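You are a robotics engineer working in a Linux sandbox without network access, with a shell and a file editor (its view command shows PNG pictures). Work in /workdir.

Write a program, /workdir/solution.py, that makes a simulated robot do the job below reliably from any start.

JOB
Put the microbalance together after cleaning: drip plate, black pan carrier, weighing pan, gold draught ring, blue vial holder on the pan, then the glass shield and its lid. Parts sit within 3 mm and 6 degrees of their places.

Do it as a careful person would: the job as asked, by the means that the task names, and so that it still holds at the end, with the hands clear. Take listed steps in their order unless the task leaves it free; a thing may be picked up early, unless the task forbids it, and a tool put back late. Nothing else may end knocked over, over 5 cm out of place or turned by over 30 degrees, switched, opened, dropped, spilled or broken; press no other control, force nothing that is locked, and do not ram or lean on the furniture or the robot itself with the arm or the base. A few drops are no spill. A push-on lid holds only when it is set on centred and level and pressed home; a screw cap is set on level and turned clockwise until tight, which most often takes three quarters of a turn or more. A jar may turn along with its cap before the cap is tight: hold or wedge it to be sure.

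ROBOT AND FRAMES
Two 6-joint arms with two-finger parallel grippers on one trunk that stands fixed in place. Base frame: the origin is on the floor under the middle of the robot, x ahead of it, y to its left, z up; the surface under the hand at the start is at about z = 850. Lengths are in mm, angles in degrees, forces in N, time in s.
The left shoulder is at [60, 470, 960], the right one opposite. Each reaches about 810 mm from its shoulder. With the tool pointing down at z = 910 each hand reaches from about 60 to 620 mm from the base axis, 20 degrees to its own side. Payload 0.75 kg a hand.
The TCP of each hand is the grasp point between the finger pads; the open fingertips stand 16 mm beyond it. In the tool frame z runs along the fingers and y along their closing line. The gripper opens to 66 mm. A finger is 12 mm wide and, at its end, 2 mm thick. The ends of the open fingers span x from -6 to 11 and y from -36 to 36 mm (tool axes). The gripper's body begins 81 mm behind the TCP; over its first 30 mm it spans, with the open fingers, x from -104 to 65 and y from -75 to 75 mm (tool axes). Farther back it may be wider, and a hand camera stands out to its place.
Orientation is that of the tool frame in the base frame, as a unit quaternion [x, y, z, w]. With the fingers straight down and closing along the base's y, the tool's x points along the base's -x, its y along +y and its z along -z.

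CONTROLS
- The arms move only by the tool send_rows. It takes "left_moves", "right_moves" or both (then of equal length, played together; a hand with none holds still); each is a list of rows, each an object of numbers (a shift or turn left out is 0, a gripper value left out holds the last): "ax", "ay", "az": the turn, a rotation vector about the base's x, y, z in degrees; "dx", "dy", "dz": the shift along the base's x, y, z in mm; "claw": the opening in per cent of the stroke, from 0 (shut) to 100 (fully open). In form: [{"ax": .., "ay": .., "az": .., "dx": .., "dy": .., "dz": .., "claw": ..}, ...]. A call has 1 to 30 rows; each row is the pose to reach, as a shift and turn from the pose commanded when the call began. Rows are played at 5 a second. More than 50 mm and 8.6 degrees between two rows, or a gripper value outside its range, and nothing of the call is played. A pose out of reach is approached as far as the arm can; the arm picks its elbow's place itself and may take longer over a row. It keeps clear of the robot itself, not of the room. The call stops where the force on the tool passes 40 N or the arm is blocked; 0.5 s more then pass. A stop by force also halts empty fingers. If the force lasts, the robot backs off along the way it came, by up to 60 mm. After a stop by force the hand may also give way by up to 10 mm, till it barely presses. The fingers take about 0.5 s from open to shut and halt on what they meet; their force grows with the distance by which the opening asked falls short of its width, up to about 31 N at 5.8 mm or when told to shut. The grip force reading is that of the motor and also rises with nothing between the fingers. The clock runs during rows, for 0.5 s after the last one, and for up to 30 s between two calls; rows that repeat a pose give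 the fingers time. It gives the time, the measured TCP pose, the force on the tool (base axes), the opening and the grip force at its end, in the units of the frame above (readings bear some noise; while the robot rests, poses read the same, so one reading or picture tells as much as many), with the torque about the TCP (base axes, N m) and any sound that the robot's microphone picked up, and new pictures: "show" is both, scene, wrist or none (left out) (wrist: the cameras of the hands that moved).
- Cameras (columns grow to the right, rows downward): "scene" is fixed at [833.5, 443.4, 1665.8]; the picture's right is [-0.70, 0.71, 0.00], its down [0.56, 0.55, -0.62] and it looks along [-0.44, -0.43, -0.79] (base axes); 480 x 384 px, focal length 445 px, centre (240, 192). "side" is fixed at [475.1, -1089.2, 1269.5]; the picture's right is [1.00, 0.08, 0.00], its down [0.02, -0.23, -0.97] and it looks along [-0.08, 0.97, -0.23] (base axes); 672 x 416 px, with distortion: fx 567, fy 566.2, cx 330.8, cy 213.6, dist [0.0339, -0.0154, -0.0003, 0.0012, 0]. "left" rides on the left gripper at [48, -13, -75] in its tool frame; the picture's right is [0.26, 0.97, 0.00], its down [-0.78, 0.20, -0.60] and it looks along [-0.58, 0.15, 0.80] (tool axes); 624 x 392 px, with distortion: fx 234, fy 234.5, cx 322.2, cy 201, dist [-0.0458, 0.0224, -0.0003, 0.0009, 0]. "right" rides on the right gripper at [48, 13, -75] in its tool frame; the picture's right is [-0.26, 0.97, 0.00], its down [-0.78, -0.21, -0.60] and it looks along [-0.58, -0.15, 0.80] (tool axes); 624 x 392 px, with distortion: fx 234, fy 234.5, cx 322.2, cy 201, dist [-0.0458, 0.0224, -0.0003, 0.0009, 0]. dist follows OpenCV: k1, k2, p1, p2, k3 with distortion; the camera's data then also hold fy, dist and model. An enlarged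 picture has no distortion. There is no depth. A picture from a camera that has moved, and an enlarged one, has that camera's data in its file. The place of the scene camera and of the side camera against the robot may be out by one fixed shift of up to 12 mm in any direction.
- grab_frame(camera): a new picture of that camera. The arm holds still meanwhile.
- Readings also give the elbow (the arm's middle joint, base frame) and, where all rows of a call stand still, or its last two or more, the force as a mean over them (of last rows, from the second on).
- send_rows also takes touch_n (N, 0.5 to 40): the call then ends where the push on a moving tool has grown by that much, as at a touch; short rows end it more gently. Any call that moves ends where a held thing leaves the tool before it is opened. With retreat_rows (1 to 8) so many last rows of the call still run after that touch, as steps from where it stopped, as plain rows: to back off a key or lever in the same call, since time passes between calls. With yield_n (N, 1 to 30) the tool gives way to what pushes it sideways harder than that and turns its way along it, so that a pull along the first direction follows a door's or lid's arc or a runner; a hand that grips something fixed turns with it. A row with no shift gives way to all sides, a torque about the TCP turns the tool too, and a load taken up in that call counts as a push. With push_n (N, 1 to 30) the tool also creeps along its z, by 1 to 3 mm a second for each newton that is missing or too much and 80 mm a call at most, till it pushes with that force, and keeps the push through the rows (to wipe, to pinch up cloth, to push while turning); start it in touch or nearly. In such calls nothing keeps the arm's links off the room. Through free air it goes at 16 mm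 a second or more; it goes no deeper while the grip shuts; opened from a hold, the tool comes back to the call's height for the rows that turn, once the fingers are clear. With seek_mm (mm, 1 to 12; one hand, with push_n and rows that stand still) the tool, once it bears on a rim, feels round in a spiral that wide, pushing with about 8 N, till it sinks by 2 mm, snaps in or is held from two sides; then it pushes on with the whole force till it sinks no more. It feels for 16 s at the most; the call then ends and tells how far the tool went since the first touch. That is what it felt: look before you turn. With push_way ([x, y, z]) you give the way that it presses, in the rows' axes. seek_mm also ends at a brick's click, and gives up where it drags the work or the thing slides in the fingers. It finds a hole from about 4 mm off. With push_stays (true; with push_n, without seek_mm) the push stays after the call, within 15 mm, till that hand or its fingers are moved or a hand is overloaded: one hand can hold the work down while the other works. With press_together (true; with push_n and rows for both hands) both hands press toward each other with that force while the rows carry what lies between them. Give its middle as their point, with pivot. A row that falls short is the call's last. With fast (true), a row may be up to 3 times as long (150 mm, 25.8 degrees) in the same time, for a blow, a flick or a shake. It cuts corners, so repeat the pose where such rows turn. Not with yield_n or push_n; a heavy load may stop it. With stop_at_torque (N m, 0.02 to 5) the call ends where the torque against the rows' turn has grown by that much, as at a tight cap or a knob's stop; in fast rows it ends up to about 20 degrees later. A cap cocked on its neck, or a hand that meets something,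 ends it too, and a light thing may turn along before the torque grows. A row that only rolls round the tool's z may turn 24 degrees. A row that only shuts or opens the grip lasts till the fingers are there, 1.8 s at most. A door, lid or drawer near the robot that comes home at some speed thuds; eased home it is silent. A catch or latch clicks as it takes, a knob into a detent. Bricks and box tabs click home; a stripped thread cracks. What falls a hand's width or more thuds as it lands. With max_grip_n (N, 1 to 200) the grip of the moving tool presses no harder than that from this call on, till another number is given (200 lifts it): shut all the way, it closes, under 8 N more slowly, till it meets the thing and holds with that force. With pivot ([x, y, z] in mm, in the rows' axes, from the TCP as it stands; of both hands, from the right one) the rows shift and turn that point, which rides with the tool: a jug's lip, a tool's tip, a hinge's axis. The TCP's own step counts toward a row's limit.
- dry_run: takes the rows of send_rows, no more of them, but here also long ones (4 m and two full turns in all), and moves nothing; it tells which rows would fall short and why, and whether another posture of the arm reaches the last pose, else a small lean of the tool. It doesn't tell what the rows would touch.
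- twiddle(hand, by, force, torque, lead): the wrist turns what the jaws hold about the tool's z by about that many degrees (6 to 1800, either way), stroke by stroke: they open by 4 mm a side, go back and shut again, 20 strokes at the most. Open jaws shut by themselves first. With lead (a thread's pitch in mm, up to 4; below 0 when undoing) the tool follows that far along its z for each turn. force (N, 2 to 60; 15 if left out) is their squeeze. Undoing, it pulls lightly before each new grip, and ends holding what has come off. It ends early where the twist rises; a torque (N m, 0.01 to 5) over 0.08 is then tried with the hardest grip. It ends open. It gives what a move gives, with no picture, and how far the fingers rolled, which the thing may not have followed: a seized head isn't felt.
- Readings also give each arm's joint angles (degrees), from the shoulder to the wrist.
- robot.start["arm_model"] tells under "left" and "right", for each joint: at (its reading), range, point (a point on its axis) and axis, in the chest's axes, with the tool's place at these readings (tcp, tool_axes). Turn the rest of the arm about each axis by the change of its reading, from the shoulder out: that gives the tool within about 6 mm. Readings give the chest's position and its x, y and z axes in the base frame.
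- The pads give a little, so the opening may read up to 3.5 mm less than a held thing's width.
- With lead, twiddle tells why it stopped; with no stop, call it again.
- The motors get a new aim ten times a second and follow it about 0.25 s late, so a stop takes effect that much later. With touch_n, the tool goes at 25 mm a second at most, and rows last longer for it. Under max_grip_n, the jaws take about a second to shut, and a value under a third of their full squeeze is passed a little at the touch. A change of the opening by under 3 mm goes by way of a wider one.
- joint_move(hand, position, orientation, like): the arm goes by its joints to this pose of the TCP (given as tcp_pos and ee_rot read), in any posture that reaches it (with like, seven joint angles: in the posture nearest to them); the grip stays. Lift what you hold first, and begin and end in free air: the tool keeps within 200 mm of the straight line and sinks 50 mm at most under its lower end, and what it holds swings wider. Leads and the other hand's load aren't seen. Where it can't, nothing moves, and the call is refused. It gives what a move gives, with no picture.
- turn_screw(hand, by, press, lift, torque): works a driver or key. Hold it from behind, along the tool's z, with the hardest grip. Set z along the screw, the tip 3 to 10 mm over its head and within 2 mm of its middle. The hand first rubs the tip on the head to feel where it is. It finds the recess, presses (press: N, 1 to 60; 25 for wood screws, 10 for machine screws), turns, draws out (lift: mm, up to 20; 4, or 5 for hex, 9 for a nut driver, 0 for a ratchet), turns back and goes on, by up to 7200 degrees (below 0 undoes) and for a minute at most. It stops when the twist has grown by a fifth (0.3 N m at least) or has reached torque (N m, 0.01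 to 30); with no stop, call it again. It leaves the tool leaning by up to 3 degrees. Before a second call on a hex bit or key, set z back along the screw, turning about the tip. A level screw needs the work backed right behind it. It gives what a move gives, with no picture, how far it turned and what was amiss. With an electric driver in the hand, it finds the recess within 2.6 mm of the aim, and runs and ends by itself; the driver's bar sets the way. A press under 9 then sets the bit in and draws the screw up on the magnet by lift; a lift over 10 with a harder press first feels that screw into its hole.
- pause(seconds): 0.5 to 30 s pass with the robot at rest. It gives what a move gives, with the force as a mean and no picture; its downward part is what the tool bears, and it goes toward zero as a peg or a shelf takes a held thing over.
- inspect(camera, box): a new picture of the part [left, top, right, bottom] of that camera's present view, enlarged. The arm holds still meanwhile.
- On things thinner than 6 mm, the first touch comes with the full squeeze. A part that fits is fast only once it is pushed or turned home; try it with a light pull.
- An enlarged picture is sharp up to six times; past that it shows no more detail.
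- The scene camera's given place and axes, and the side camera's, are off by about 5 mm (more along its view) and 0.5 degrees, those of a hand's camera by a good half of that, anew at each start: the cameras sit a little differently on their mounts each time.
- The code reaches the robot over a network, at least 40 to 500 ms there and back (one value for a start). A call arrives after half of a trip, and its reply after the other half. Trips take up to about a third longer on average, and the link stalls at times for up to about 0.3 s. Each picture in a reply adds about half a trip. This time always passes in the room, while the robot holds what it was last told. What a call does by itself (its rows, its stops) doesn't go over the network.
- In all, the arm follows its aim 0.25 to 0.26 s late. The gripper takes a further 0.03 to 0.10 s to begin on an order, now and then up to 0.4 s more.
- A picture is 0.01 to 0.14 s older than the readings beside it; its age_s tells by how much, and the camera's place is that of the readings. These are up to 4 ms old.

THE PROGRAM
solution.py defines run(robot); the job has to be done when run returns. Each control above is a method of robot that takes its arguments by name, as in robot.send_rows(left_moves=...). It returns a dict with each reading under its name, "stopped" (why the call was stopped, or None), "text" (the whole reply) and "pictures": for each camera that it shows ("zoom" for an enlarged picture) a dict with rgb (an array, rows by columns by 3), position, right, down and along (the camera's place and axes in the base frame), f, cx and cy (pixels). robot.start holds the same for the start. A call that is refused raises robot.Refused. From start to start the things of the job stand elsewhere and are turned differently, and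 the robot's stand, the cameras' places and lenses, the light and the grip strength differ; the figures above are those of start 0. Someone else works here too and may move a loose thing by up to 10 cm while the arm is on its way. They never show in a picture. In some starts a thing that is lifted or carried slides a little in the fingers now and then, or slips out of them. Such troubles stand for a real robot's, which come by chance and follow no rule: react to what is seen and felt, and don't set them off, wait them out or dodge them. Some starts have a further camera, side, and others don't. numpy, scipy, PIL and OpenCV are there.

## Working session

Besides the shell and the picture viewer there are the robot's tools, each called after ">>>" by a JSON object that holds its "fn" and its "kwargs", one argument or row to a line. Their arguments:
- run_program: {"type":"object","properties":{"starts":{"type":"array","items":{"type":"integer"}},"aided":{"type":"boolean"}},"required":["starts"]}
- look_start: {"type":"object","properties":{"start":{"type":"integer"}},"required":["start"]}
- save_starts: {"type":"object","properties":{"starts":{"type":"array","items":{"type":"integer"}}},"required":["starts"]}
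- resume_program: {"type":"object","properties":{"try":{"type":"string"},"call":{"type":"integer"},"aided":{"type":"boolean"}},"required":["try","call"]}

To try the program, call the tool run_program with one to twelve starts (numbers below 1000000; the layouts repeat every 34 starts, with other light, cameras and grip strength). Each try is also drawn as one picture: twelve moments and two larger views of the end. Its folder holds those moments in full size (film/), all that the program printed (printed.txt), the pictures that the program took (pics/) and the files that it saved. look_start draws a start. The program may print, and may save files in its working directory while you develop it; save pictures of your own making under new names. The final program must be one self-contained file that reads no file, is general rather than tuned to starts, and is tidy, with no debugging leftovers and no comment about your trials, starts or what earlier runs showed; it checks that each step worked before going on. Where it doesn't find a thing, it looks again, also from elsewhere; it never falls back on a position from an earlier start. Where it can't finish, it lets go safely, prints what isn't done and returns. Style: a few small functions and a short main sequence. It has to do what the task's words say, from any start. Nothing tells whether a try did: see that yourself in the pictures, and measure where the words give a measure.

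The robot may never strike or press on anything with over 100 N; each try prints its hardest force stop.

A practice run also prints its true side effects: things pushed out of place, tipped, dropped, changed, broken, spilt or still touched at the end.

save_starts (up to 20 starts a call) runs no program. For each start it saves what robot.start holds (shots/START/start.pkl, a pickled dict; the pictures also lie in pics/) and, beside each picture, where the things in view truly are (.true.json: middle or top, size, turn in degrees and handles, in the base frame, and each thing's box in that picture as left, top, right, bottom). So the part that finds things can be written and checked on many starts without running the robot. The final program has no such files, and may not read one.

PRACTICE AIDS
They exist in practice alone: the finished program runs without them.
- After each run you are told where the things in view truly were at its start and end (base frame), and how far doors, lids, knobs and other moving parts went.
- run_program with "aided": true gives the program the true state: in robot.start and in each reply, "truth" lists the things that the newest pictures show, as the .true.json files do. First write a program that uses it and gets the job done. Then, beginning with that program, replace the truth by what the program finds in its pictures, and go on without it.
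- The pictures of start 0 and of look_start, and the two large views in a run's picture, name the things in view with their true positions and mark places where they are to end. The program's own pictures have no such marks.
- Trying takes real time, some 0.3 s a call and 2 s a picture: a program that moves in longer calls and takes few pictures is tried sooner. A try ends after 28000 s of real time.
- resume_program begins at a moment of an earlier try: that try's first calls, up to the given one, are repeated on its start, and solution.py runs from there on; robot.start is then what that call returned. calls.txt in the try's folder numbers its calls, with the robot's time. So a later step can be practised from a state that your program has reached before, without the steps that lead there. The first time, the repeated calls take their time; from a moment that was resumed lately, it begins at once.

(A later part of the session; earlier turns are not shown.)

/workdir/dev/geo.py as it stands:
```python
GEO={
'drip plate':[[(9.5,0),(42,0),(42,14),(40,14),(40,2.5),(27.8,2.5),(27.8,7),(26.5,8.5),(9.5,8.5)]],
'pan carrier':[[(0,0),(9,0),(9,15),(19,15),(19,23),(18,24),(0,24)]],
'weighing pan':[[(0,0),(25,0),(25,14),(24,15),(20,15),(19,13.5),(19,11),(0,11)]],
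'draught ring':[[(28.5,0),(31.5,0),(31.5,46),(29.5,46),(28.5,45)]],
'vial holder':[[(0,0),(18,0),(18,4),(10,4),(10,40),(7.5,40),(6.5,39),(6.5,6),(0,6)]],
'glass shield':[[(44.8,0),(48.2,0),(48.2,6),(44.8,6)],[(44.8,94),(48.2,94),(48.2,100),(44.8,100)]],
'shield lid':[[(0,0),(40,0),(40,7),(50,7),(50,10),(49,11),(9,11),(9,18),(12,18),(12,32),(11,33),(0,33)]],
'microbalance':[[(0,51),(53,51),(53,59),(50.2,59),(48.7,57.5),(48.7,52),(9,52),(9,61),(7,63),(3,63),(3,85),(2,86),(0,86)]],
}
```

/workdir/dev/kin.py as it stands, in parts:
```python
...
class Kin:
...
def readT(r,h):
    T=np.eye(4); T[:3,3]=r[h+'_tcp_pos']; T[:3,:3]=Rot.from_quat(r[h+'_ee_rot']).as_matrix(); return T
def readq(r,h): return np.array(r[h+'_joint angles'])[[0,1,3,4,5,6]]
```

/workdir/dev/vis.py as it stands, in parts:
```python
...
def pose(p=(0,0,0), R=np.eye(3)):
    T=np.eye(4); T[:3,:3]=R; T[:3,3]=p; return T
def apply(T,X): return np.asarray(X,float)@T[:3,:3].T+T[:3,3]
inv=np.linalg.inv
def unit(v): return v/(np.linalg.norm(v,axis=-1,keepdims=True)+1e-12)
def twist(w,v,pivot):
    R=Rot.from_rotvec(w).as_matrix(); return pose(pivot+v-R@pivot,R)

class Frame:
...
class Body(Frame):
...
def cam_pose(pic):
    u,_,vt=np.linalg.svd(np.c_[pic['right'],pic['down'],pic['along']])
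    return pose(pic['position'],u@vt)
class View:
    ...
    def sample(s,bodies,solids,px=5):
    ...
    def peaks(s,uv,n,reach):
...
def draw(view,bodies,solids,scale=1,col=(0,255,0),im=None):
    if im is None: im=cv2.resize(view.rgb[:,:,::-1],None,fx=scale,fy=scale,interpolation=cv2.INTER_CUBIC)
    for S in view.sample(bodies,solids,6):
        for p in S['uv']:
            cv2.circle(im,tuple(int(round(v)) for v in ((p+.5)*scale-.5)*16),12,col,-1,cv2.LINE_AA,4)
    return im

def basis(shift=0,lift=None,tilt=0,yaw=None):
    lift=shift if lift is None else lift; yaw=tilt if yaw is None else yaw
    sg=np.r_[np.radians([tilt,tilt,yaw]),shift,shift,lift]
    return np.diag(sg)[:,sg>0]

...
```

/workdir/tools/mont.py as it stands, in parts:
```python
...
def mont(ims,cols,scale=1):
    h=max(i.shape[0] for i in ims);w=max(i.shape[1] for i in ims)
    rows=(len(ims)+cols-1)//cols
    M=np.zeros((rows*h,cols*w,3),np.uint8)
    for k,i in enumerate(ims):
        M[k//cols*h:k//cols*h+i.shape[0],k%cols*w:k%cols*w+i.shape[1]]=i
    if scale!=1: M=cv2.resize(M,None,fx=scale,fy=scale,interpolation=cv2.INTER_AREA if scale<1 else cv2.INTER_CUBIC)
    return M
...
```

```bash
cd /workdir; cat > dev/a3.py <<'E'
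import sys,pickle; sys.path[:0]=['dev','tools']
from kin import *; from vis import *; from geo import GEO; from mont import mont
np.set_printoptions(suppress=True,linewidth=200,precision=2)
ims=[]
for s in (5,17):
    L=pickle.load(open(f'runs/007_start{s}/log.pkl','rb')); st=L[0][1]; h='left'; K=Kin(st,h)
    T={t['name']:t for t in st['truth']}
    B={n:Body(n,pose([T[n]['centre'][0]+(28 if n=='microbalance' else 0),T[n]['centre'][1],850]),GEO[n]) for n in GEO}
    E=np.eye(4); first=True
    M=inv(readT(st,h))@cam_pose(st['pictures'][h]); print(M)
    for e in L[1:]:
        if e[0]!='pic' or e[4][0]!='j': continue
        pic,r=e[2],e[3]; C=cam_pose(pic); cam=Frame(C@E); v=View(pic,cam); bs=list(B.values())
        if first:
            q=fit([v],bs,bs,[(cam,basis(8,tilt=3),apply(cam.T,[0,0,100]))],stages=((60,300),(25,200),(8,60),(4,1)))
        q=fit([v],bs,bs,[(cam,basis(2,tilt=1),apply(cam.T,[0,0,100]))],stages=((12,100),(5,30),(3,1)),gain=1)
        E=inv(C)@cam.T
        Tr=C@inv(M); Tt=cam.T@inv(M)
        if first: ims.append(draw(v,bs,bs)); first=False
        if s==5 or e[4] in('j1','j2','j4'): print(e[4],readq(r,h),'%.2f'%q[0],(Tt-Tr)[:3,3],Rot.from_matrix(Tt[:3,:3]@Tr[:3,:3].T).as_rotvec(degrees=True))
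    if s==5: ims+= [e[2]['rgb'][:,:,::-1] for e in L[1:] if e[0]=='pic' and e[4] in('claw100','claw25')]
cv2.imwrite('view/a.png',mont(ims,3))
E
python3 dev/a3.py | awk 'NR%2==1 || NR<5'
```

```text
[[  0.26  -0.78  -0.58  47.75]
 [  0.97   0.21   0.15 -12.76]
 [ -0.    -0.59   0.8  -74.15]
 [  0.     0.     0.     1.  ]]
j0 [37.8 14.9 89.8  1.3 45.5 -1.3] 0.48 [ 1.42 -6.13  1.67] [ 0.8  -3.09 -2.46]
j0 [39.4 14.9 90.   1.4 45.5 -1.3] 0.48 [ 0.85 -6.22  1.5 ] [ 0.7  -3.1  -2.44]
j0 [38.2 15.  90.   1.2 45.4 -1.2] 0.49 [ 1.11 -6.09  1.52] [ 0.75 -3.14 -2.47]
j0 [36.6 15.1 89.9  1.2 45.4 -1.2] 0.48 [ 1.2  -5.79  1.35] [ 0.84 -3.1  -2.49]
j0 [36.2 15.2 90.   1.2 45.5 -1. ] 0.48 [ 1.43 -5.76  1.51] [ 0.86 -3.1  -2.49]
j1 [37.5 15.3 90.1  1.4 45.3 -1.3] 0.49 [ 1.03 -5.99  1.48] [ 0.8  -3.1  -2.49]
j1 [37.5 16.7 90.2  1.4 45.2 -1.2] 0.48 [ 1.28 -6.11  1.12] [ 0.76 -3.05 -2.58]
j1 [37.5 16.7 90.1  1.3 45.3 -1.1] 0.46 [ 1.15 -5.95  1.32] [ 0.76 -3.07 -2.56]
j1 [37.6 15.7 90.   1.4 45.4 -1.2] 0.50 [ 1.07 -6.07  1.57] [ 0.79 -3.12 -2.51]
j1 [37.6 14.7 90.1  1.3 45.  -1.2] 0.50 [ 1.22 -6.1   1.54] [ 0.78 -3.14 -2.45]
j2 [37.5 14.9 90.   1.3 45.3 -1.2] 0.48 [ 1.03 -6.09  1.65] [ 0.79 -3.09 -2.46]
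j2 [37.6 15.  91.3  1.3 45.  -1.1] 0.47 [ 1.07 -6.06  1.54] [ 0.78 -3.08 -2.52]
j2 [37.6 15.1 90.5  1.3 45.6 -1.1] 0.48 [ 1.22 -5.97  1.51] [ 0.8  -3.1  -2.48]
j2 [37.6 15.2 89.5  1.3 45.5 -1. ] 0.49 [ 1.15 -6.09  1.41] [ 0.82 -3.09 -2.46]
j2 [37.6 15.2 89.1  1.3 45.  -0.9] 0.48 [ 1.25 -6.23  1.46] [ 0.82 -3.08 -2.44]
j3 [37.6 15.3 90.2  1.8 45.1 -1. ] 0.48 [ 1.25 -6.02  1.36] [ 0.79 -3.12 -2.48]
j3 [37.6 15.3 90.2  3.9 45.2 -1. ] 0.49 [ 1.19 -5.69  1.23] [ 0.79 -3.17 -2.41]
j3 [37.6 15.3 90.3  2.  45.2 -1.4] 0.48 [ 1.15 -6.03  1.59] [ 0.77 -3.12 -2.46]
j3 [37.6 15.3 90.3 -0.5 45.1 -1.4] 0.49 [ 1.09 -6.3   1.75] [ 0.79 -3.04 -2.56]
j3 [37.6 15.3 90.3 -0.6 45.5 -1.4] 0.48 [ 1.23 -6.26  1.64] [ 0.78 -3.05 -2.56]
j4 [37.6 15.4 90.1  1.6 45.7 -1.6] 0.49 [ 1.21 -6.08  1.43] [ 0.76 -3.09 -2.49]
j4 [37.6 15.4 90.2  1.4 47.5 -1.1] 0.47 [ 1.37 -5.93  1.34] [ 0.75 -3.04 -2.52]
j4 [37.6 15.4 90.1  1.4 46.1 -1.1] 0.48 [ 1.23 -6.18  1.53] [ 0.81 -3.09 -2.51]
j4 [37.6 15.4 90.   1.7 44.1 -1.8] 0.49 [ 1.26 -6.14  1.53] [ 0.81 -3.12 -2.48]
j4 [37.6 15.4 90.   1.6 43.2 -1.7] 0.51 [ 0.93 -6.36  1.83] [ 0.81 -3.12 -2.47]
j5 [37.6 15.4 90.1  0.7 45.4  0. ] 0.49 [ 1.18 -6.05  1.47] [ 0.79 -3.11 -2.52]
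j5 [37.6 15.4 90.1  1.3 45.3  2.5] 0.50 [ 1.08 -5.75  1.39] [ 0.79 -3.09 -2.5 ]
j5 [37.6 15.4 90.2  1.1 45.1  0.3] 0.49 [ 1.18 -6.12  1.46] [ 0.8  -3.11 -2.52]
j5 [37.6 15.4 90.2  1.3 45.1 -3.5] 0.48 [ 1.25 -6.24  1.67] [ 0.79 -3.12 -2.46]
j5 [37.6 15.4 90.2  1.6 45.3 -4.1] 0.49 [ 1.15 -6.36  1.6 ] [ 0.8  -3.09 -2.48]
[[  0.25  -0.78  -0.58  47.95]
 [ -0.    -0.6    0.8  -74.44]
j1 [35.6 39.9 50.   1.5 61.2 -1.3] 0.60 [-4.96 -3.45  2.92] [ 0.65 -1.91  0.78]
j1 [35.5 40.7 50.8  1.5 60.5 -1.3] 0.61 [-5.14 -3.43  2.74] [ 0.68 -1.92  0.75]
j1 [35.5 40.9 50.3  1.3 60.8 -1.3] 0.59 [-4.9  -3.31  3.06] [ 0.66 -1.94  0.76]
j1 [35.6 40.3 50.3  1.6 60.9 -1.3] 0.60 [-5.1  -3.38  3.15] [ 0.69 -1.89  0.78]
j1 [35.5 39.3 50.7  1.6 60.9 -1.3] 0.61 [-5.09 -3.27  3.  ] [ 0.66 -1.9   0.81]
j2 [35.5 39.4 50.6  1.6 61.4 -1.3] 0.61 [-5.   -3.3   2.96] [ 0.68 -1.91  0.81]
j2 [35.5 39.5 51.8  1.5 61.2 -1.3] 0.60 [-4.88 -3.36  2.91] [ 0.69 -1.93  0.77]
j2 [35.5 39.6 50.2  1.6 61.7 -1.4] 0.60 [-5.13 -3.2   2.81] [ 0.67 -1.92  0.79]
j2 [35.5 39.7 49.4  1.6 60.9 -1.4] 0.60 [-5.17 -3.49  2.81] [ 0.63 -1.92  0.8 ]
j2 [35.5 39.8 49.3  1.6 60.7 -1.4] 0.60 [-5.18 -3.46  3.06] [ 0.62 -1.89  0.8 ]
j4 [35.6 40.  49.7  1.4 61.5 -0.9] 0.60 [-5.19 -3.34  2.9 ] [ 0.67 -1.91  0.8 ]
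j4 [35.6 40.1 50.4  1.3 63.4 -1. ] 0.60 [-4.78 -3.19  2.65] [ 0.72 -2.    0.83]
j4 [35.6 40.1 50.1  1.3 61.3 -1. ] 0.58 [-5.05 -3.32  2.91] [ 0.67 -1.93  0.77]
j4 [35.6 40.1 50.   1.4 60.1 -1. ] 0.60 [-4.99 -3.49  2.9 ] [ 0.65 -1.91  0.79]
j4 [35.6 40.1 50.3  1.3 59.6 -1. ] 0.60 [-5.05 -3.49  2.86] [ 0.64 -1.91  0.77]
```

View /workdir/view/a.png

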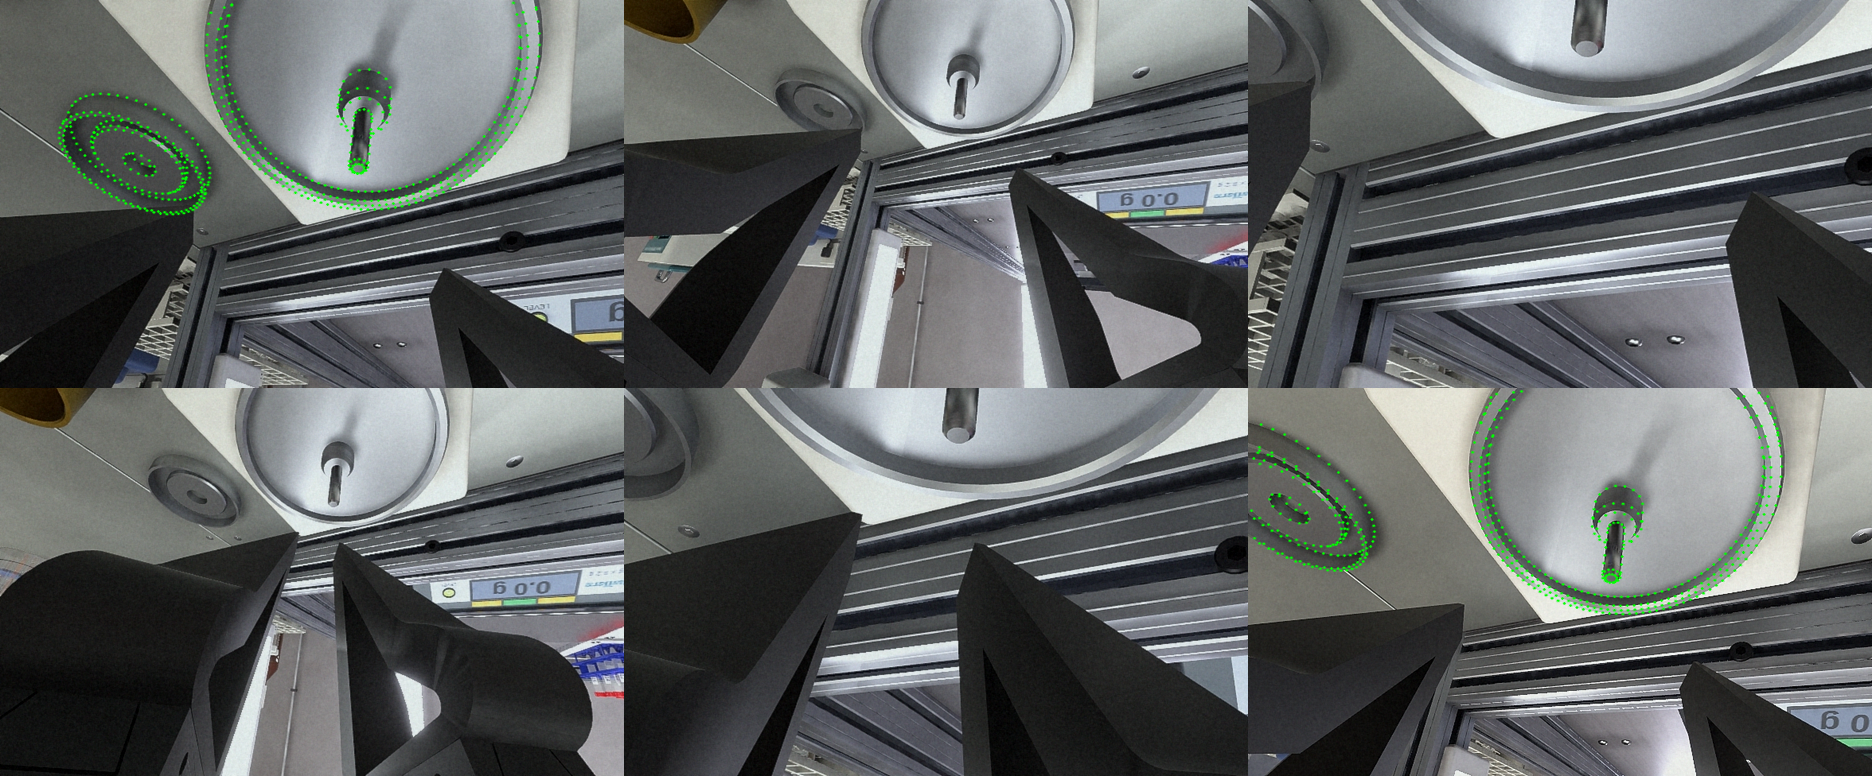

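```bash
cd /workdir
cat > dev/f1.py <<'E'
import sys,pickle; sys.path[:0]=['dev','tools']
from kin import *; from vis import *; from mont import mont
np.set_printoptions(suppress=True,linewidth=200,precision=2)
L=pickle.load(open(f'runs/007_start5/log.pkl','rb')); st=L[0][1]
Ms={h:[] for h in('left','right')}
for s in range(40):
    t=pickle.load(open(f'shots/{s}/start.pkl','rb'))
    for h in Ms: Ms[h].append(inv(readT(t,h))@cam_pose(t['pictures'][h]))
for h in Ms: print(h,np.mean(Ms[h],0).round(4).tolist(),np.std(Ms[h],0)[:3,3])
e=[e for e in L if e[0]=='pic' and e[4]=='claw100'][0]; pic=e[2]; M=np.mean(Ms['left'],0); print(pic['f'],pic['cx'],pic['cy'],pic['rgb'].shape)
def ray(u,v,mirror): 
    d=M[:3,:3]@[(u-pic['cx'])/pic['f'],(v-pic['cy'])/pic['f'],1]; o=M[:3,3].copy()
    if mirror: d[1]*=-1;o[1]*=-1
    return o,d
def tri(a,b):
    (o,d),(p,q)=a,b; t=np.linalg.lstsq(np.c_[d,-q],p-o,rcond=None)[0]; return o+t[0]*d,p+t[1]*q
print(tri(ray(238,128,1),ray(394,169,0)),tri(ray(238,147,1),ray(385,187,0)))
def line(a1,a2,b1,b2,zs):
    (o,d1),(_,d2)=ray(*a1,1),ray(*a2,1); (p,e1),(_,e2)=ray(*b1,0),ray(*b2,0)
    n,m=np.cross(d1,d2),np.cross(e1,e2)
    for z in zs: print(np.linalg.solve([n,m,[0,0,1]],[n@o,m@p,z]))
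line((238,128),(0,146),(394,169),(511,243),[16,-10,-30]); line((238,147),(95,388),(385,187),(428,388),[16,-10,-30,-50])
for e in L:
    if e[0]=='pic' and e[4][:4]=='claw': print(e[4],e[3]['left_gripper_width'])
ims=[cv2.resize((255*(e[2]['rgb'][:,:,::-1]/255.)**.5).astype(np.uint8),None,fx=1.5,fy=1.5) for e in L if e[0]=='pic' and e[4] in('claw100','claw0')]
cv2.imwrite('view/a.png',mont(ims,2))
E
python3 dev/f1.py
```

```text
left [[0.2562, -0.7756, -0.5769, 48.163], [0.9666, 0.2055, 0.1529, -12.7929], [-0.0001, -0.5968, 0.8024, -74.3086], [0.0, 0.0, 0.0, 1.0]] [0.26 0.28 0.16]
right [[-0.2561, -0.7754, -0.5772, 48.277], [0.9666, -0.2054, -0.1529, 12.8438], [0.0, -0.5971, 0.8022, -74.8885], [0.0, 0.0, 0.0, 1.0]] [0.19 0.19 0.17]
227.4 321.8 199.0 (388, 624, 3)
(array([-2.52, 44.38, 42.46]), array([-3.73, 44.31, 41.95])) (array([-12.06,  43.31,  40.16]), array([-14.88,  42.92,  38.78]))
[-21.57 125.2   16.  ]
[-25.96 163.32 -10.  ]
[-29.34 192.65 -30.  ]
[-28.1   49.07  16.  ]
[-36.11  51.35 -10.  ]
[-42.27  53.1  -30.  ]
[-48.43  54.85 -50.  ]
claw100 66.0
claw100 66.0
claw75 49.9
claw75 49.9
claw50 33.1
claw50 33.1
claw25 17.0
claw25 17.0
claw0 0.0
claw0 0.0
```

View /workdir/view/a.png

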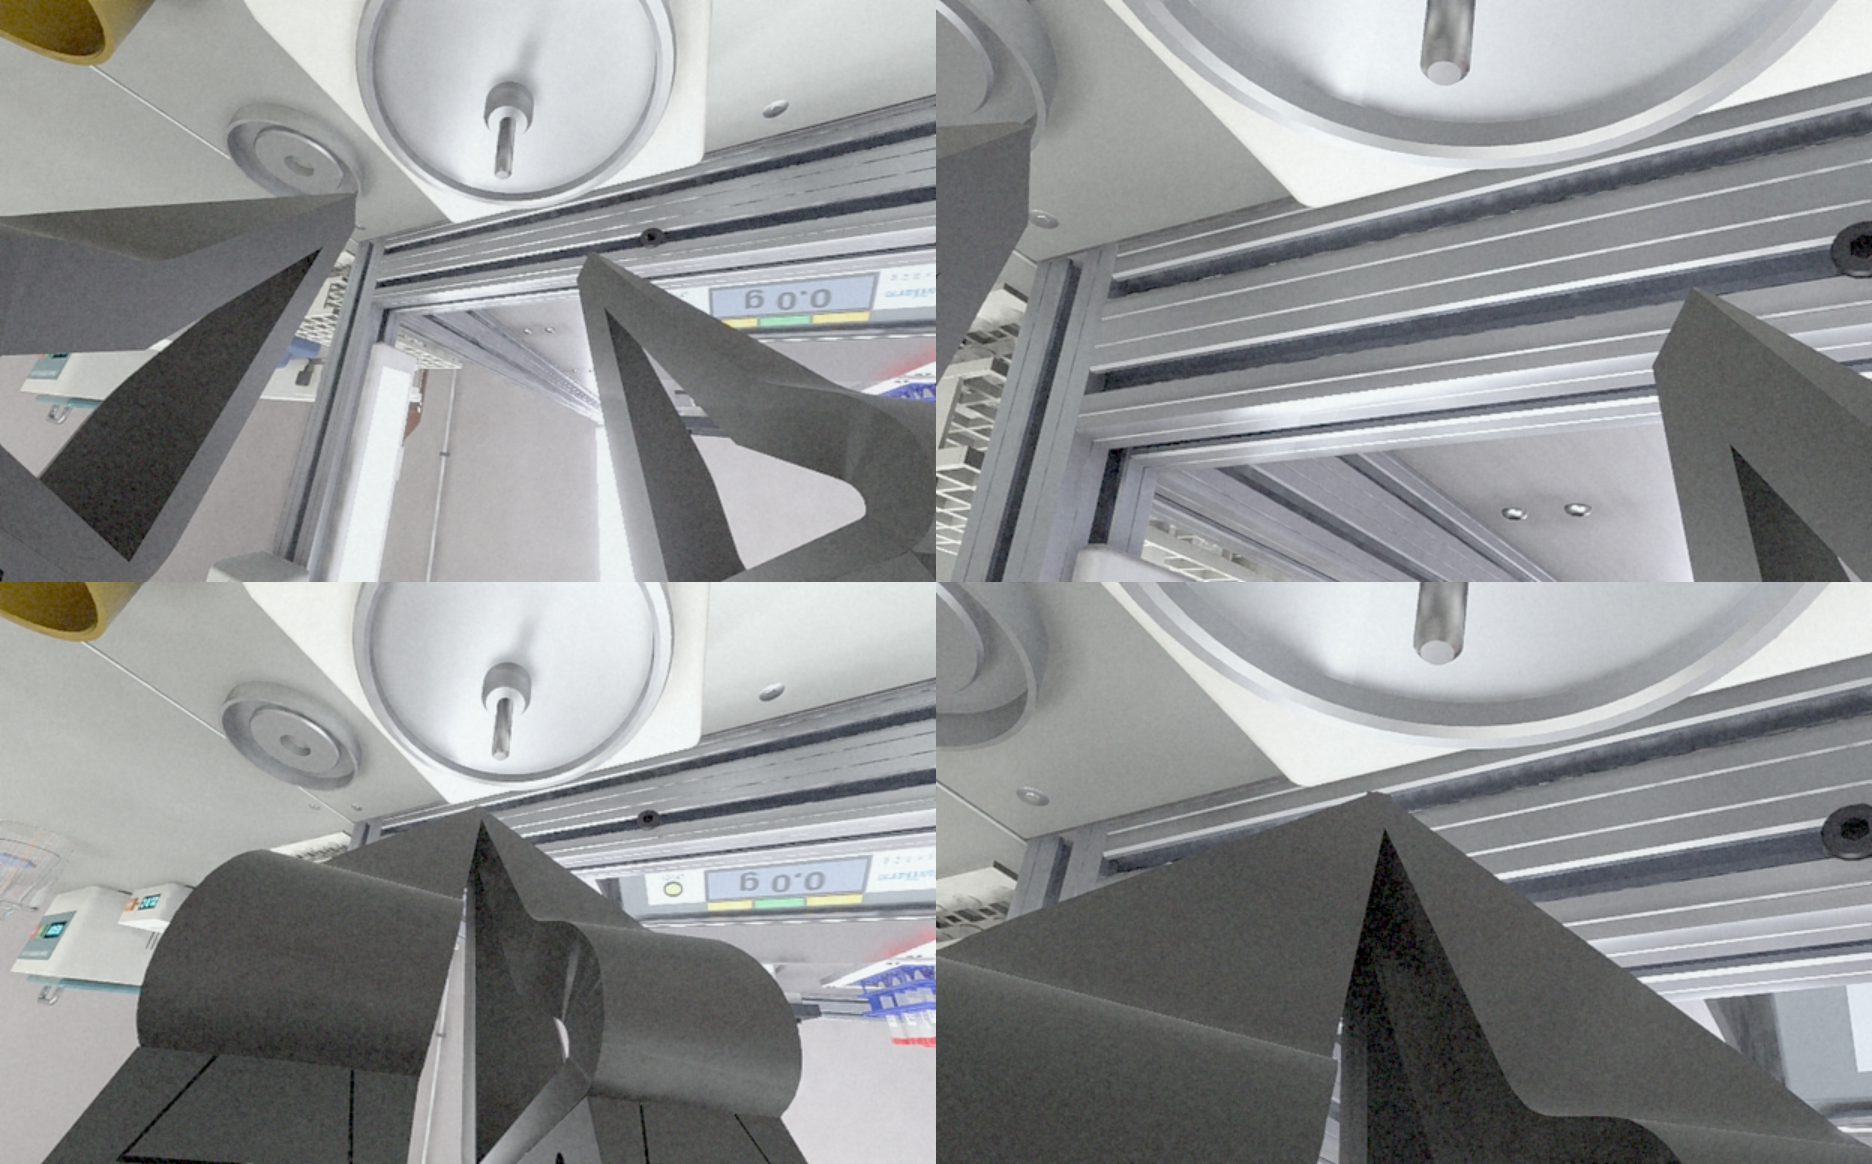

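```bash
cd /workdir; cat > dev/f2.py <<'E'
import sys,pickle; sys.path[:0]=['dev','tools']
from kin import *; from vis import *; from mont import mont
np.set_printoptions(suppress=True,linewidth=200,precision=2)
def mount(h):
    s=1 if h=='left' else -1
    u,_,vt=np.linalg.svd(np.array([[0.2562*s,-0.7755,-0.577],[0.9666,0.2055*s,0.1529*s],[0,-0.597,0.8023]]))
    return pose([48.2,-12.8*s,-74.6],u@vt)
M=mount('left'); M[1,3]=-10
def ray(u,v): return M[:3,3],M[:3,:3]@[(u/1.5-321.8)/227.4,(v/1.5-199)/227.4,1]
def inner(u,v,sl=.07):
    o,d=ray(u,v); n=np.array([0,1,sl]); t=(33+16*sl-n@o)/(n@d); return o+t*d-[0,33,0]
a,b,c=inner(591,254),inner(578,281),inner(640,570); hole=inner(607,309),inner(660,570)
def plane(p,q,w):
    o,d=ray(*p); _,e=ray(*q); n=np.cross(d,e); return n,n@(o-[0,w,0])
(n,k),(m,l)=plane((596,254),(766,365),33),plane((483,226),(650,353),0)
out=[np.linalg.solve([n,m,[0,0,1]],[k,l,z]) for z in (14,-20)]
print(a,b,c,hole,out)
LN=np.array([[a,b],[b,b+(c-b)*.85],out,[hole[0],hole[0]+(hole[1]-hole[0])*.7]])
LN[0]=[a+(b-a)*.1,a+(b-a)*.9]
def fingers(w,par): 
    A=LN+[0,w/2,0]; return Body('f',np.eye(4),lines=np.vstack([A,A*[1,-1,1]]),parent=par)
sets=[]
for s in (5,17):
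    L=pickle.load(open(f'runs/007_start{s}/log.pkl','rb')); cam=Frame(mount('left'))
    sets.append((cam,'left',[(View(e[2],cam),e[3]['left_gripper_width']) for e in L if e[0]=='pic' and e[4] in('claw100','claw75','claw50','claw25')]))
for s in range(40):
    t=pickle.load(open(f'shots/{s}/start.pkl','rb'))
    for h in('left','right'):
        cam=Frame(mount(h)); sets.append((cam,h,[(View(t['pictures'][h],cam),66)]))
def init(ss):
  for cam,h,V in ss:
    b=fingers(66,None); cam.local=mount(h)
    q=fit([V[0][0]],[b],[],[(cam,basis(2,tilt=.3),cam.T[:3,3])],stages=((25,200),(8,60),(4,1)),px=3)
def bundle(sets,sgs):
  NG=LN.size; K=NG+6*len(sets)
  for sg in sgs:
    H=np.zeros((K,K)); g=np.zeros(K); tot=[]
    for i in range(len(LN)):
        t=unit(LN[i,1]-LN[i,0])
        for e in (0,1): j=i*6+e*3; H[j:j+3,j:j+3]+=1e4*np.outer(t,t)+np.eye(3)*.1
    for si,(cam,h,V) in enumerate(sets):
        o=NG+6*si; Bm=basis(2,tilt=.25); M0=mount(h)
        H[range(o,o+6),range(o,o+6)]+=1; g[o:o+6]-=np.r_[Rot.from_matrix(cam.T[:3,:3]@M0[:3,:3].T).as_rotvec(),(cam.T-M0)[:3,3]]/np.diag(Bm)
        for v,w in V:
            b=fingers(w,None); S=v.sample([b],[],3)[0]
            d,wt=v.peaks(S['uv'],S['n'],12); e=wt*np.exp(-.5*(d/sg)**2); k=e.argmax(1); r=np.arange(len(k)); ww=e[r,k]; dd=d[r,k]
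            J=np.zeros((len(k),NG+6)); J[:,NG:]=jac(S,[(cam,Bm,cam.T[:3,3])])
            for i,(_,j,_) in enumerate(S['I']):
                A,B=b.lines[j]; t=(S['X'][i]-A)@(B-A)/((B-A)@(B-A)); gg=S['g'][i]*([1,-1,1] if j>=len(LN) else 1); j%=len(LN)
                J[i,j*6:j*6+3]=gg*(1-t); J[i,j*6+3:j*6+6]=gg*t
            ii=np.r_[np.arange(NG),o+np.arange(6)]
            H[np.ix_(ii,ii)]+=J.T@(J*ww[:,None]); g[ii]+=J.T@(ww*dd); tot.append(ww.mean())
    x=np.linalg.solve(H,g); LN[:]+=x[:NG].reshape(LN.shape)
    for si,(cam,h,V) in enumerate(sets):
        t=Bm@x[NG+6*si:NG+6*si+6]; cam.put(twist(t[:3],t[3:],cam.T[:3,3].copy())@cam.T)
  print(np.mean(tot),LN.round(2).tolist())
init(sets[:2]); bundle(sets[:2],[5,5,4,4,3,3,2,2,1.5,1,1])
init(sets[2:]); bundle(sets,[3,3,2,2,1.5,1,1,1])
init(sets[2:]); bundle(sets,[2,2,1.5,1,1,1])
D=np.array([np.r_[Rot.from_matrix(c.T[:3,:3]@mount(h)[:3,:3].T).as_rotvec(degrees=True),(c.T-mount(h))[:3,3]] for c,h,V in sets])
print(D[:12]); print(D[2::2].mean(0),D[3::2].mean(0),D.std(0),abs(D).max(0))
ims=[draw(v,[fingers(w,None)],[]) for c,h,V in sets[:1] for v,w in V[::3]]+[draw(V[0][0],[fingers(66,None)],[]) for c,h,V in sets[2:8]]
cv2.imwrite('view/a.png',mont(ims,3))
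E
time python3 dev/f2.py
```

```text
[ 8.84  0.2  13.2 ] [-0.61  0.23 12.7 ] [-19.43   4.9  -54.04] (array([ 3.98,  1.56, -6.31]), array([-13.99,   5.  , -55.43])) [array([10.48, -2.94, 14.  ]), array([ 10.38,  26.42, -20.  ])]
0.46241748 [[[8.9, -0.3, 7.22], [1.15, -0.21, 7.45]], [[2.15, -0.59, 11.76], [-17.76, 5.09, -43.6]], [[5.17, 4.98, 19.91], [13.06, 24.11, -21.63]], [[5.44, 1.38, -6.82], [-6.76, 4.88, -41.33]]]
0.6934522 [[[8.71, -1.1, 6.54], [1.16, -0.41, 8.29]], [[1.31, -0.2, 12.11], [-18.51, 5.24, -43.32]], [[5.12, 6.33, 20.5], [13.75, 24.23, -21.45]], [[4.84, 1.47, -6.6], [-7.5, 4.82, -41.07]]]
0.7116294 [[[9.56, -0.81, 10.43], [1.76, -0.67, 11.01]], [[-0.27, -0.17, 12.68], [-21.03, 5.75, -42.35]], [[5.0, 6.82, 20.69], [13.38, 25.36, -21.04]], [[2.77, 1.8, -5.82], [-9.95, 5.4, -40.13]]]
[[-0.15  0.3   0.52 -0.74  3.79  0.58]
 [-0.56  0.15 -0.82 -2.28 -3.29  9.89]
 [ 0.21 -0.03  0.54 -0.92  0.1  -0.81]
 [ 0.29  0.07 -0.74 -0.4  -2.09 -0.24]
 [-0.07  0.1  -0.07 -1.45 -0.76 -0.59]
 [-0.08 -0.16 -0.46 -1.7   0.23 -1.54]
 [ 0.09  0.2   0.53  1.84  1.61 -1.54]
 [ 0.34 -0.01 -0.53  4.56 -2.62 -3.14]
 [ 0.22 -0.14 -0.11  0.09  2.71 -5.  ]
 [ 0.31 -0.39  0.08  1.73 -1.5   2.99]
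 [-0.11  0.06 -0.03  1.47 -0.95  2.31]
 [ 0.13 -0.2  -0.26 -1.87 -0.15  0.91]]
[-0.03  0.    0.3  -0.16 -0.14 -0.19] [ 0.09 -0.01 -0.24  0.24 -0.99 -0.07] [0.23 0.13 0.5  1.82 2.05 3.06] [0.71 0.39 1.29 4.74 4.42 9.89]
real	0m22.366s
user	0m21.937s
sys	0m0.934s
```

View /workdir/view/a.png

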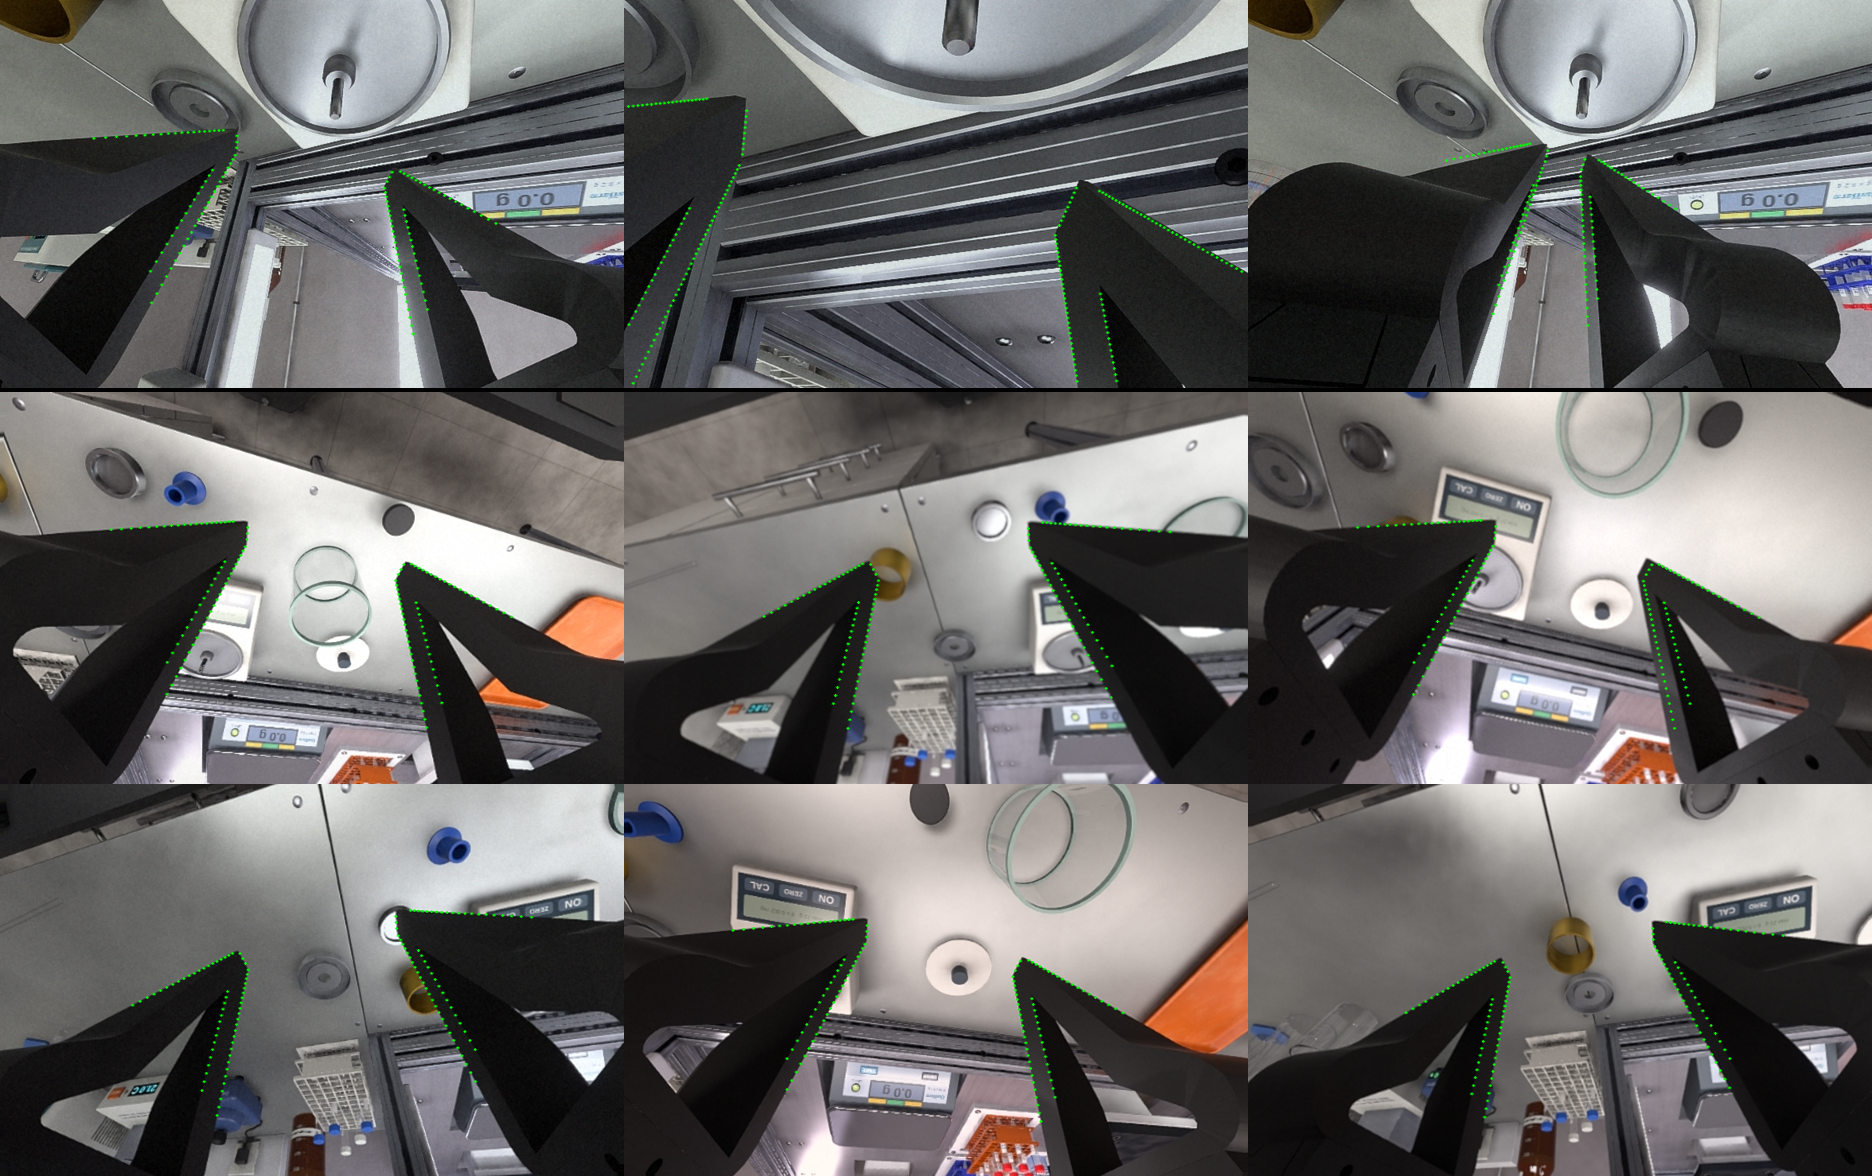

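```bash
cd /workdir; cat > dev/f3.py <<'E'
import sys,pickle; sys.path[:0]=['dev','tools']
from vis import *; from mont import mont
ims=[]
for s in (5,17):
    L=pickle.load(open(f'runs/007_start{s}/log.pkl','rb'))
    P=[e[2] for e in L if e[0]=='pic' and e[4][:4]=='claw']
    print([(p['f'],p['cx'],p['cy']) for p in P[:2]])
    ims+=[(255*(p['rgb'][:,:,::-1]/255.)**.5).astype(np.uint8) for p in (P[1],P[5],P[7])]
cv2.imwrite('view/a.png',mont(ims,3))
E
python3 dev/f3.py
```

```text
[(227.4, 321.8, 199.0), (641.5, 301.7, 280.4)]
[(227.4, 321.8, 199.0), (641.5, 301.7, 280.4)]
```

View /workdir/view/a.png

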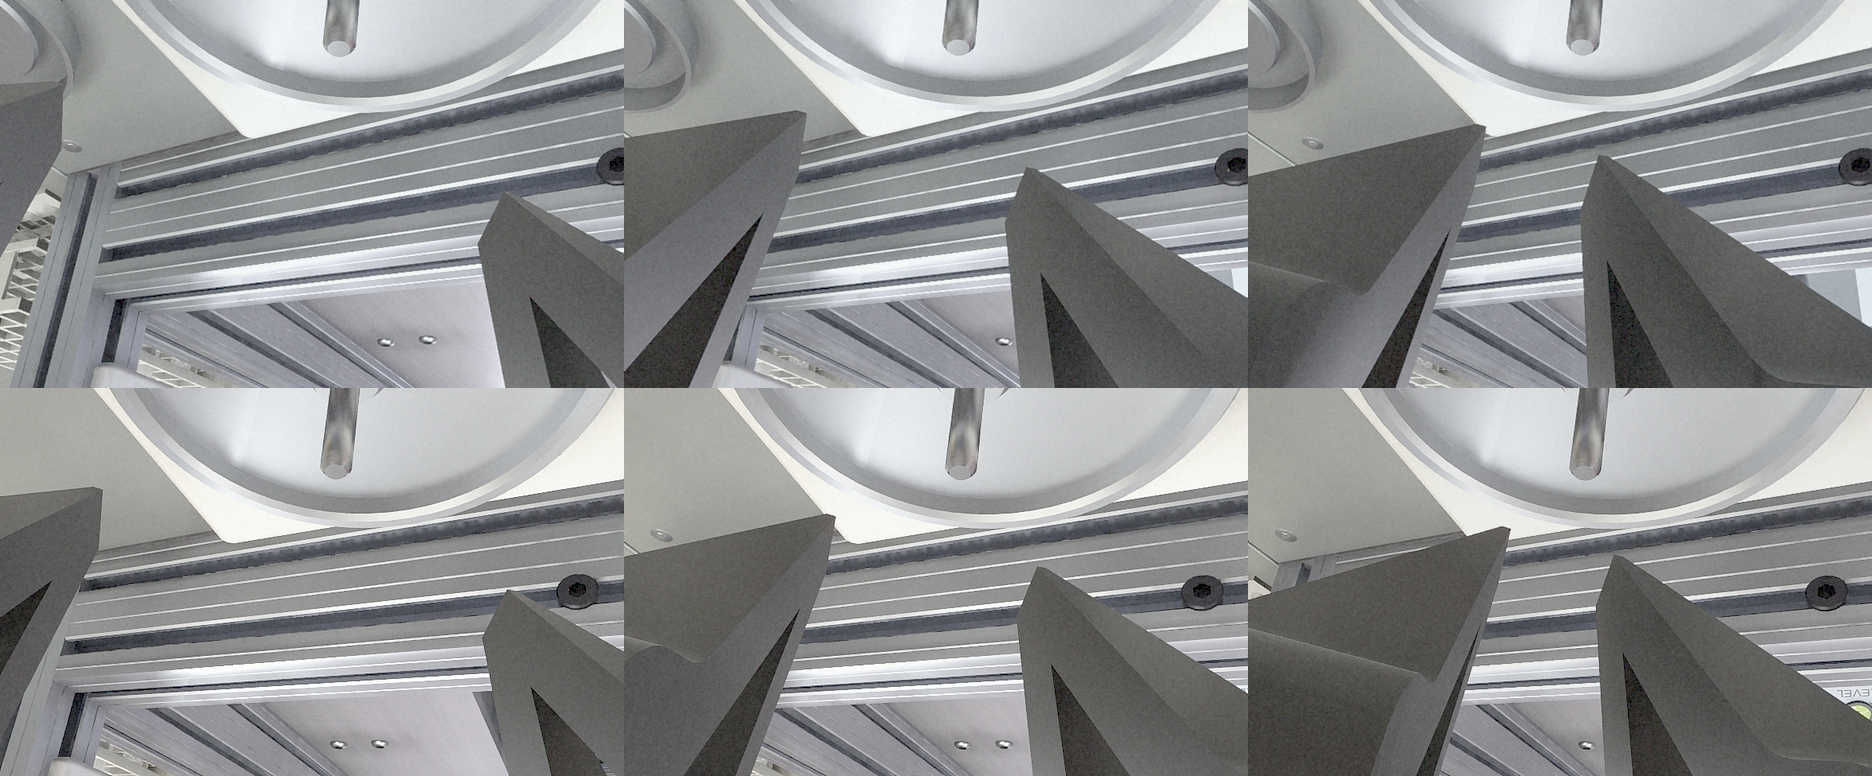

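```bash
cd /workdir; python3 - <<'E'
import sys; sys.path[:0]=['dev']
from vis import *
from scipy.optimize import least_squares
np.set_printoptions(suppress=True,linewidth=200,precision=2)
u,_,vt=np.linalg.svd(np.array([[0.2562,-0.7755,-0.577],[0.9666,0.2055,0.1529],[0,-0.597,0.8023]])); M=pose([48.2,-12.8,-74.6],u@vt)
obs=[(0,66,-1,0,63,84),(0,66,-1,1,61,147),(0,66,1,0,505,192),(0,66,1,1,478,243),(0,66,1,2,530,296),
(0,33.1,-1,0,182,112),(0,33.1,-1,1,174,172),(0,33.1,-1,2,139,211),(0,33.1,1,0,403,167),(0,33.1,1,1,381,221),(0,33.1,1,2,417,272),
(0,17,-1,0,237,125),(0,17,-1,2,201,225),(0,17,1,0,351,155),(0,17,1,1,333,210),(0,17,1,2,359,260),
(1,66,-1,0,102,101),(1,66,-1,1,99,160),(1,66,-1,2,51,192),(1,66,1,0,508,201),(1,66,1,1,483,249),(1,66,1,2,531,299),
(1,33.1,-1,0,211,128),(1,33.1,-1,2,174,221),(1,33.1,1,0,414,178),(1,33.1,1,1,393,228),(1,33.1,1,2,428,277),
(1,17,-1,0,262,139),(1,17,1,0,367,167),(1,17,1,1,348,217),(1,17,1,2,375,265)]
lines=[(0,66,-1,0,(55,81),(0,85)),(0,66,1,0,(512,194),(624,260)),(0,33.1,-1,0,(174,110),(0,139)),(0,33.1,1,0,(410,169),(624,300)),(0,17,-1,0,(230,124),(0,176)),(0,17,1,0,(358,157),(624,324)),
(0,66,1,1,(478,243),(500,388)),(0,33.1,-1,1,(174,172),(92,388)),(0,33.1,1,1,(381,221),(391,388)),(0,17,1,1,(333,210),(338,388)),
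(0,66,1,2,(530,296),(546,388)),(0,33.1,-1,2,(139,211),(69,388)),(0,33.1,1,2,(417,272),(424,388)),(0,17,1,2,(359,260),(363,388)),
(0,33.1,-1,3,(139,211),(0,378)),(0,33.1,1,3,(417,272),(497,388)),(0,66,1,3,(530,296),(610,388)),(0,17,1,3,(359,260),(424,388))]
def pr(x,s,w,sg,P):
    T=twist(np.radians(x[9+6*s:12+6*s]),x[12+6*s:15+6*s],M[:3,3])@M
    Y=apply(inv(T),(P+[0,w/2,0])*[1,sg,1]); return 641.5*Y[:2]/Y[2]+[301.7,280.4]
def res(x):
    r=[pr(x,s,w,sg,x[3*k:3*k+3])-[a,b] for s,w,sg,k,a,b in obs]
    for s,w,sg,k,a,b in lines:
        n=unit(np.array([a[1]-b[1],b[0]-a[0]],float))
        r.append([(pr(x,s,w,sg,np.r_[x[21+4*k+2*j:23+4*k+2*j],z])-a)@n for j,z in enumerate([10,-15] if k<2 else [-5,-15])])
    return np.r_[np.concatenate(r),x[9:21]/np.tile([.25]*3+[2.5]*3,2)]
x=least_squares(res,np.r_[5,0,16,-5,0,16,0,1,0,np.zeros(12),8,3,12,12,-6,0,-12,2,0,1,-4,2,4,1,6,2]).x
print(x[:9].reshape(3,3),x[9:21].reshape(2,6),x[21:].reshape(4,4),res(x))
E
```

```text
[[ 7.81  0.12 10.27]
 [-1.64 -0.18  9.64]
 [ 1.43  1.99 -7.49]] [[-0.13  0.01  0.04 -2.05  3.39 -2.35]
 [ 0.05 -0.09 -0.07  2.05 -0.59 -8.12]] [[  7.58   1.99  12.08  14.14]
 [ -1.56  -0.15 -11.78   2.17]
 [  3.     1.56  -1.45   2.46]
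 [  1.28   1.46   2.92   2.59]] [-0.03 -0.78  0.11  0.11 -0.87 -0.61 -0.17 -0.01 -0.79  0.74 -0.22  0.36 -0.21  1.04 -0.67  0.13  0.32 -0.32  0.25 -0.23  0.08  0.18  0.54  1.03  1.19  0.11  1.03 -0.9  -0.8  -0.51  0.76 -0.37  0.17
  0.22 -0.59 -0.67 -0.31  0.66 -0.12  0.15  0.06 -0.26 -0.12  0.32 -0.29 -0.05  0.11 -0.92  0.52  0.15  0.36 -0.11 -0.11 -0.55 -0.17  1.54  0.17 -0.51 -0.08  0.33  0.44 -0.2  -0.61  0.27  0.39 -3.25
 -0.39  0.62 -0.16  1.47  0.17  0.41 -1.15  3.23  0.06 -0.34  0.13  1.06 -0.45 -1.04  0.53  2.5   0.12  0.5  -0.29 -0.42  0.17 -0.85 -0.6  -0.09 -0.51 -0.07 -0.5   0.8   0.73 -0.35 -0.74 -0.53 -0.5
  0.04  0.15 -0.82  1.36 -0.94  0.19 -0.34 -0.29  0.82 -0.24 -3.25]
```

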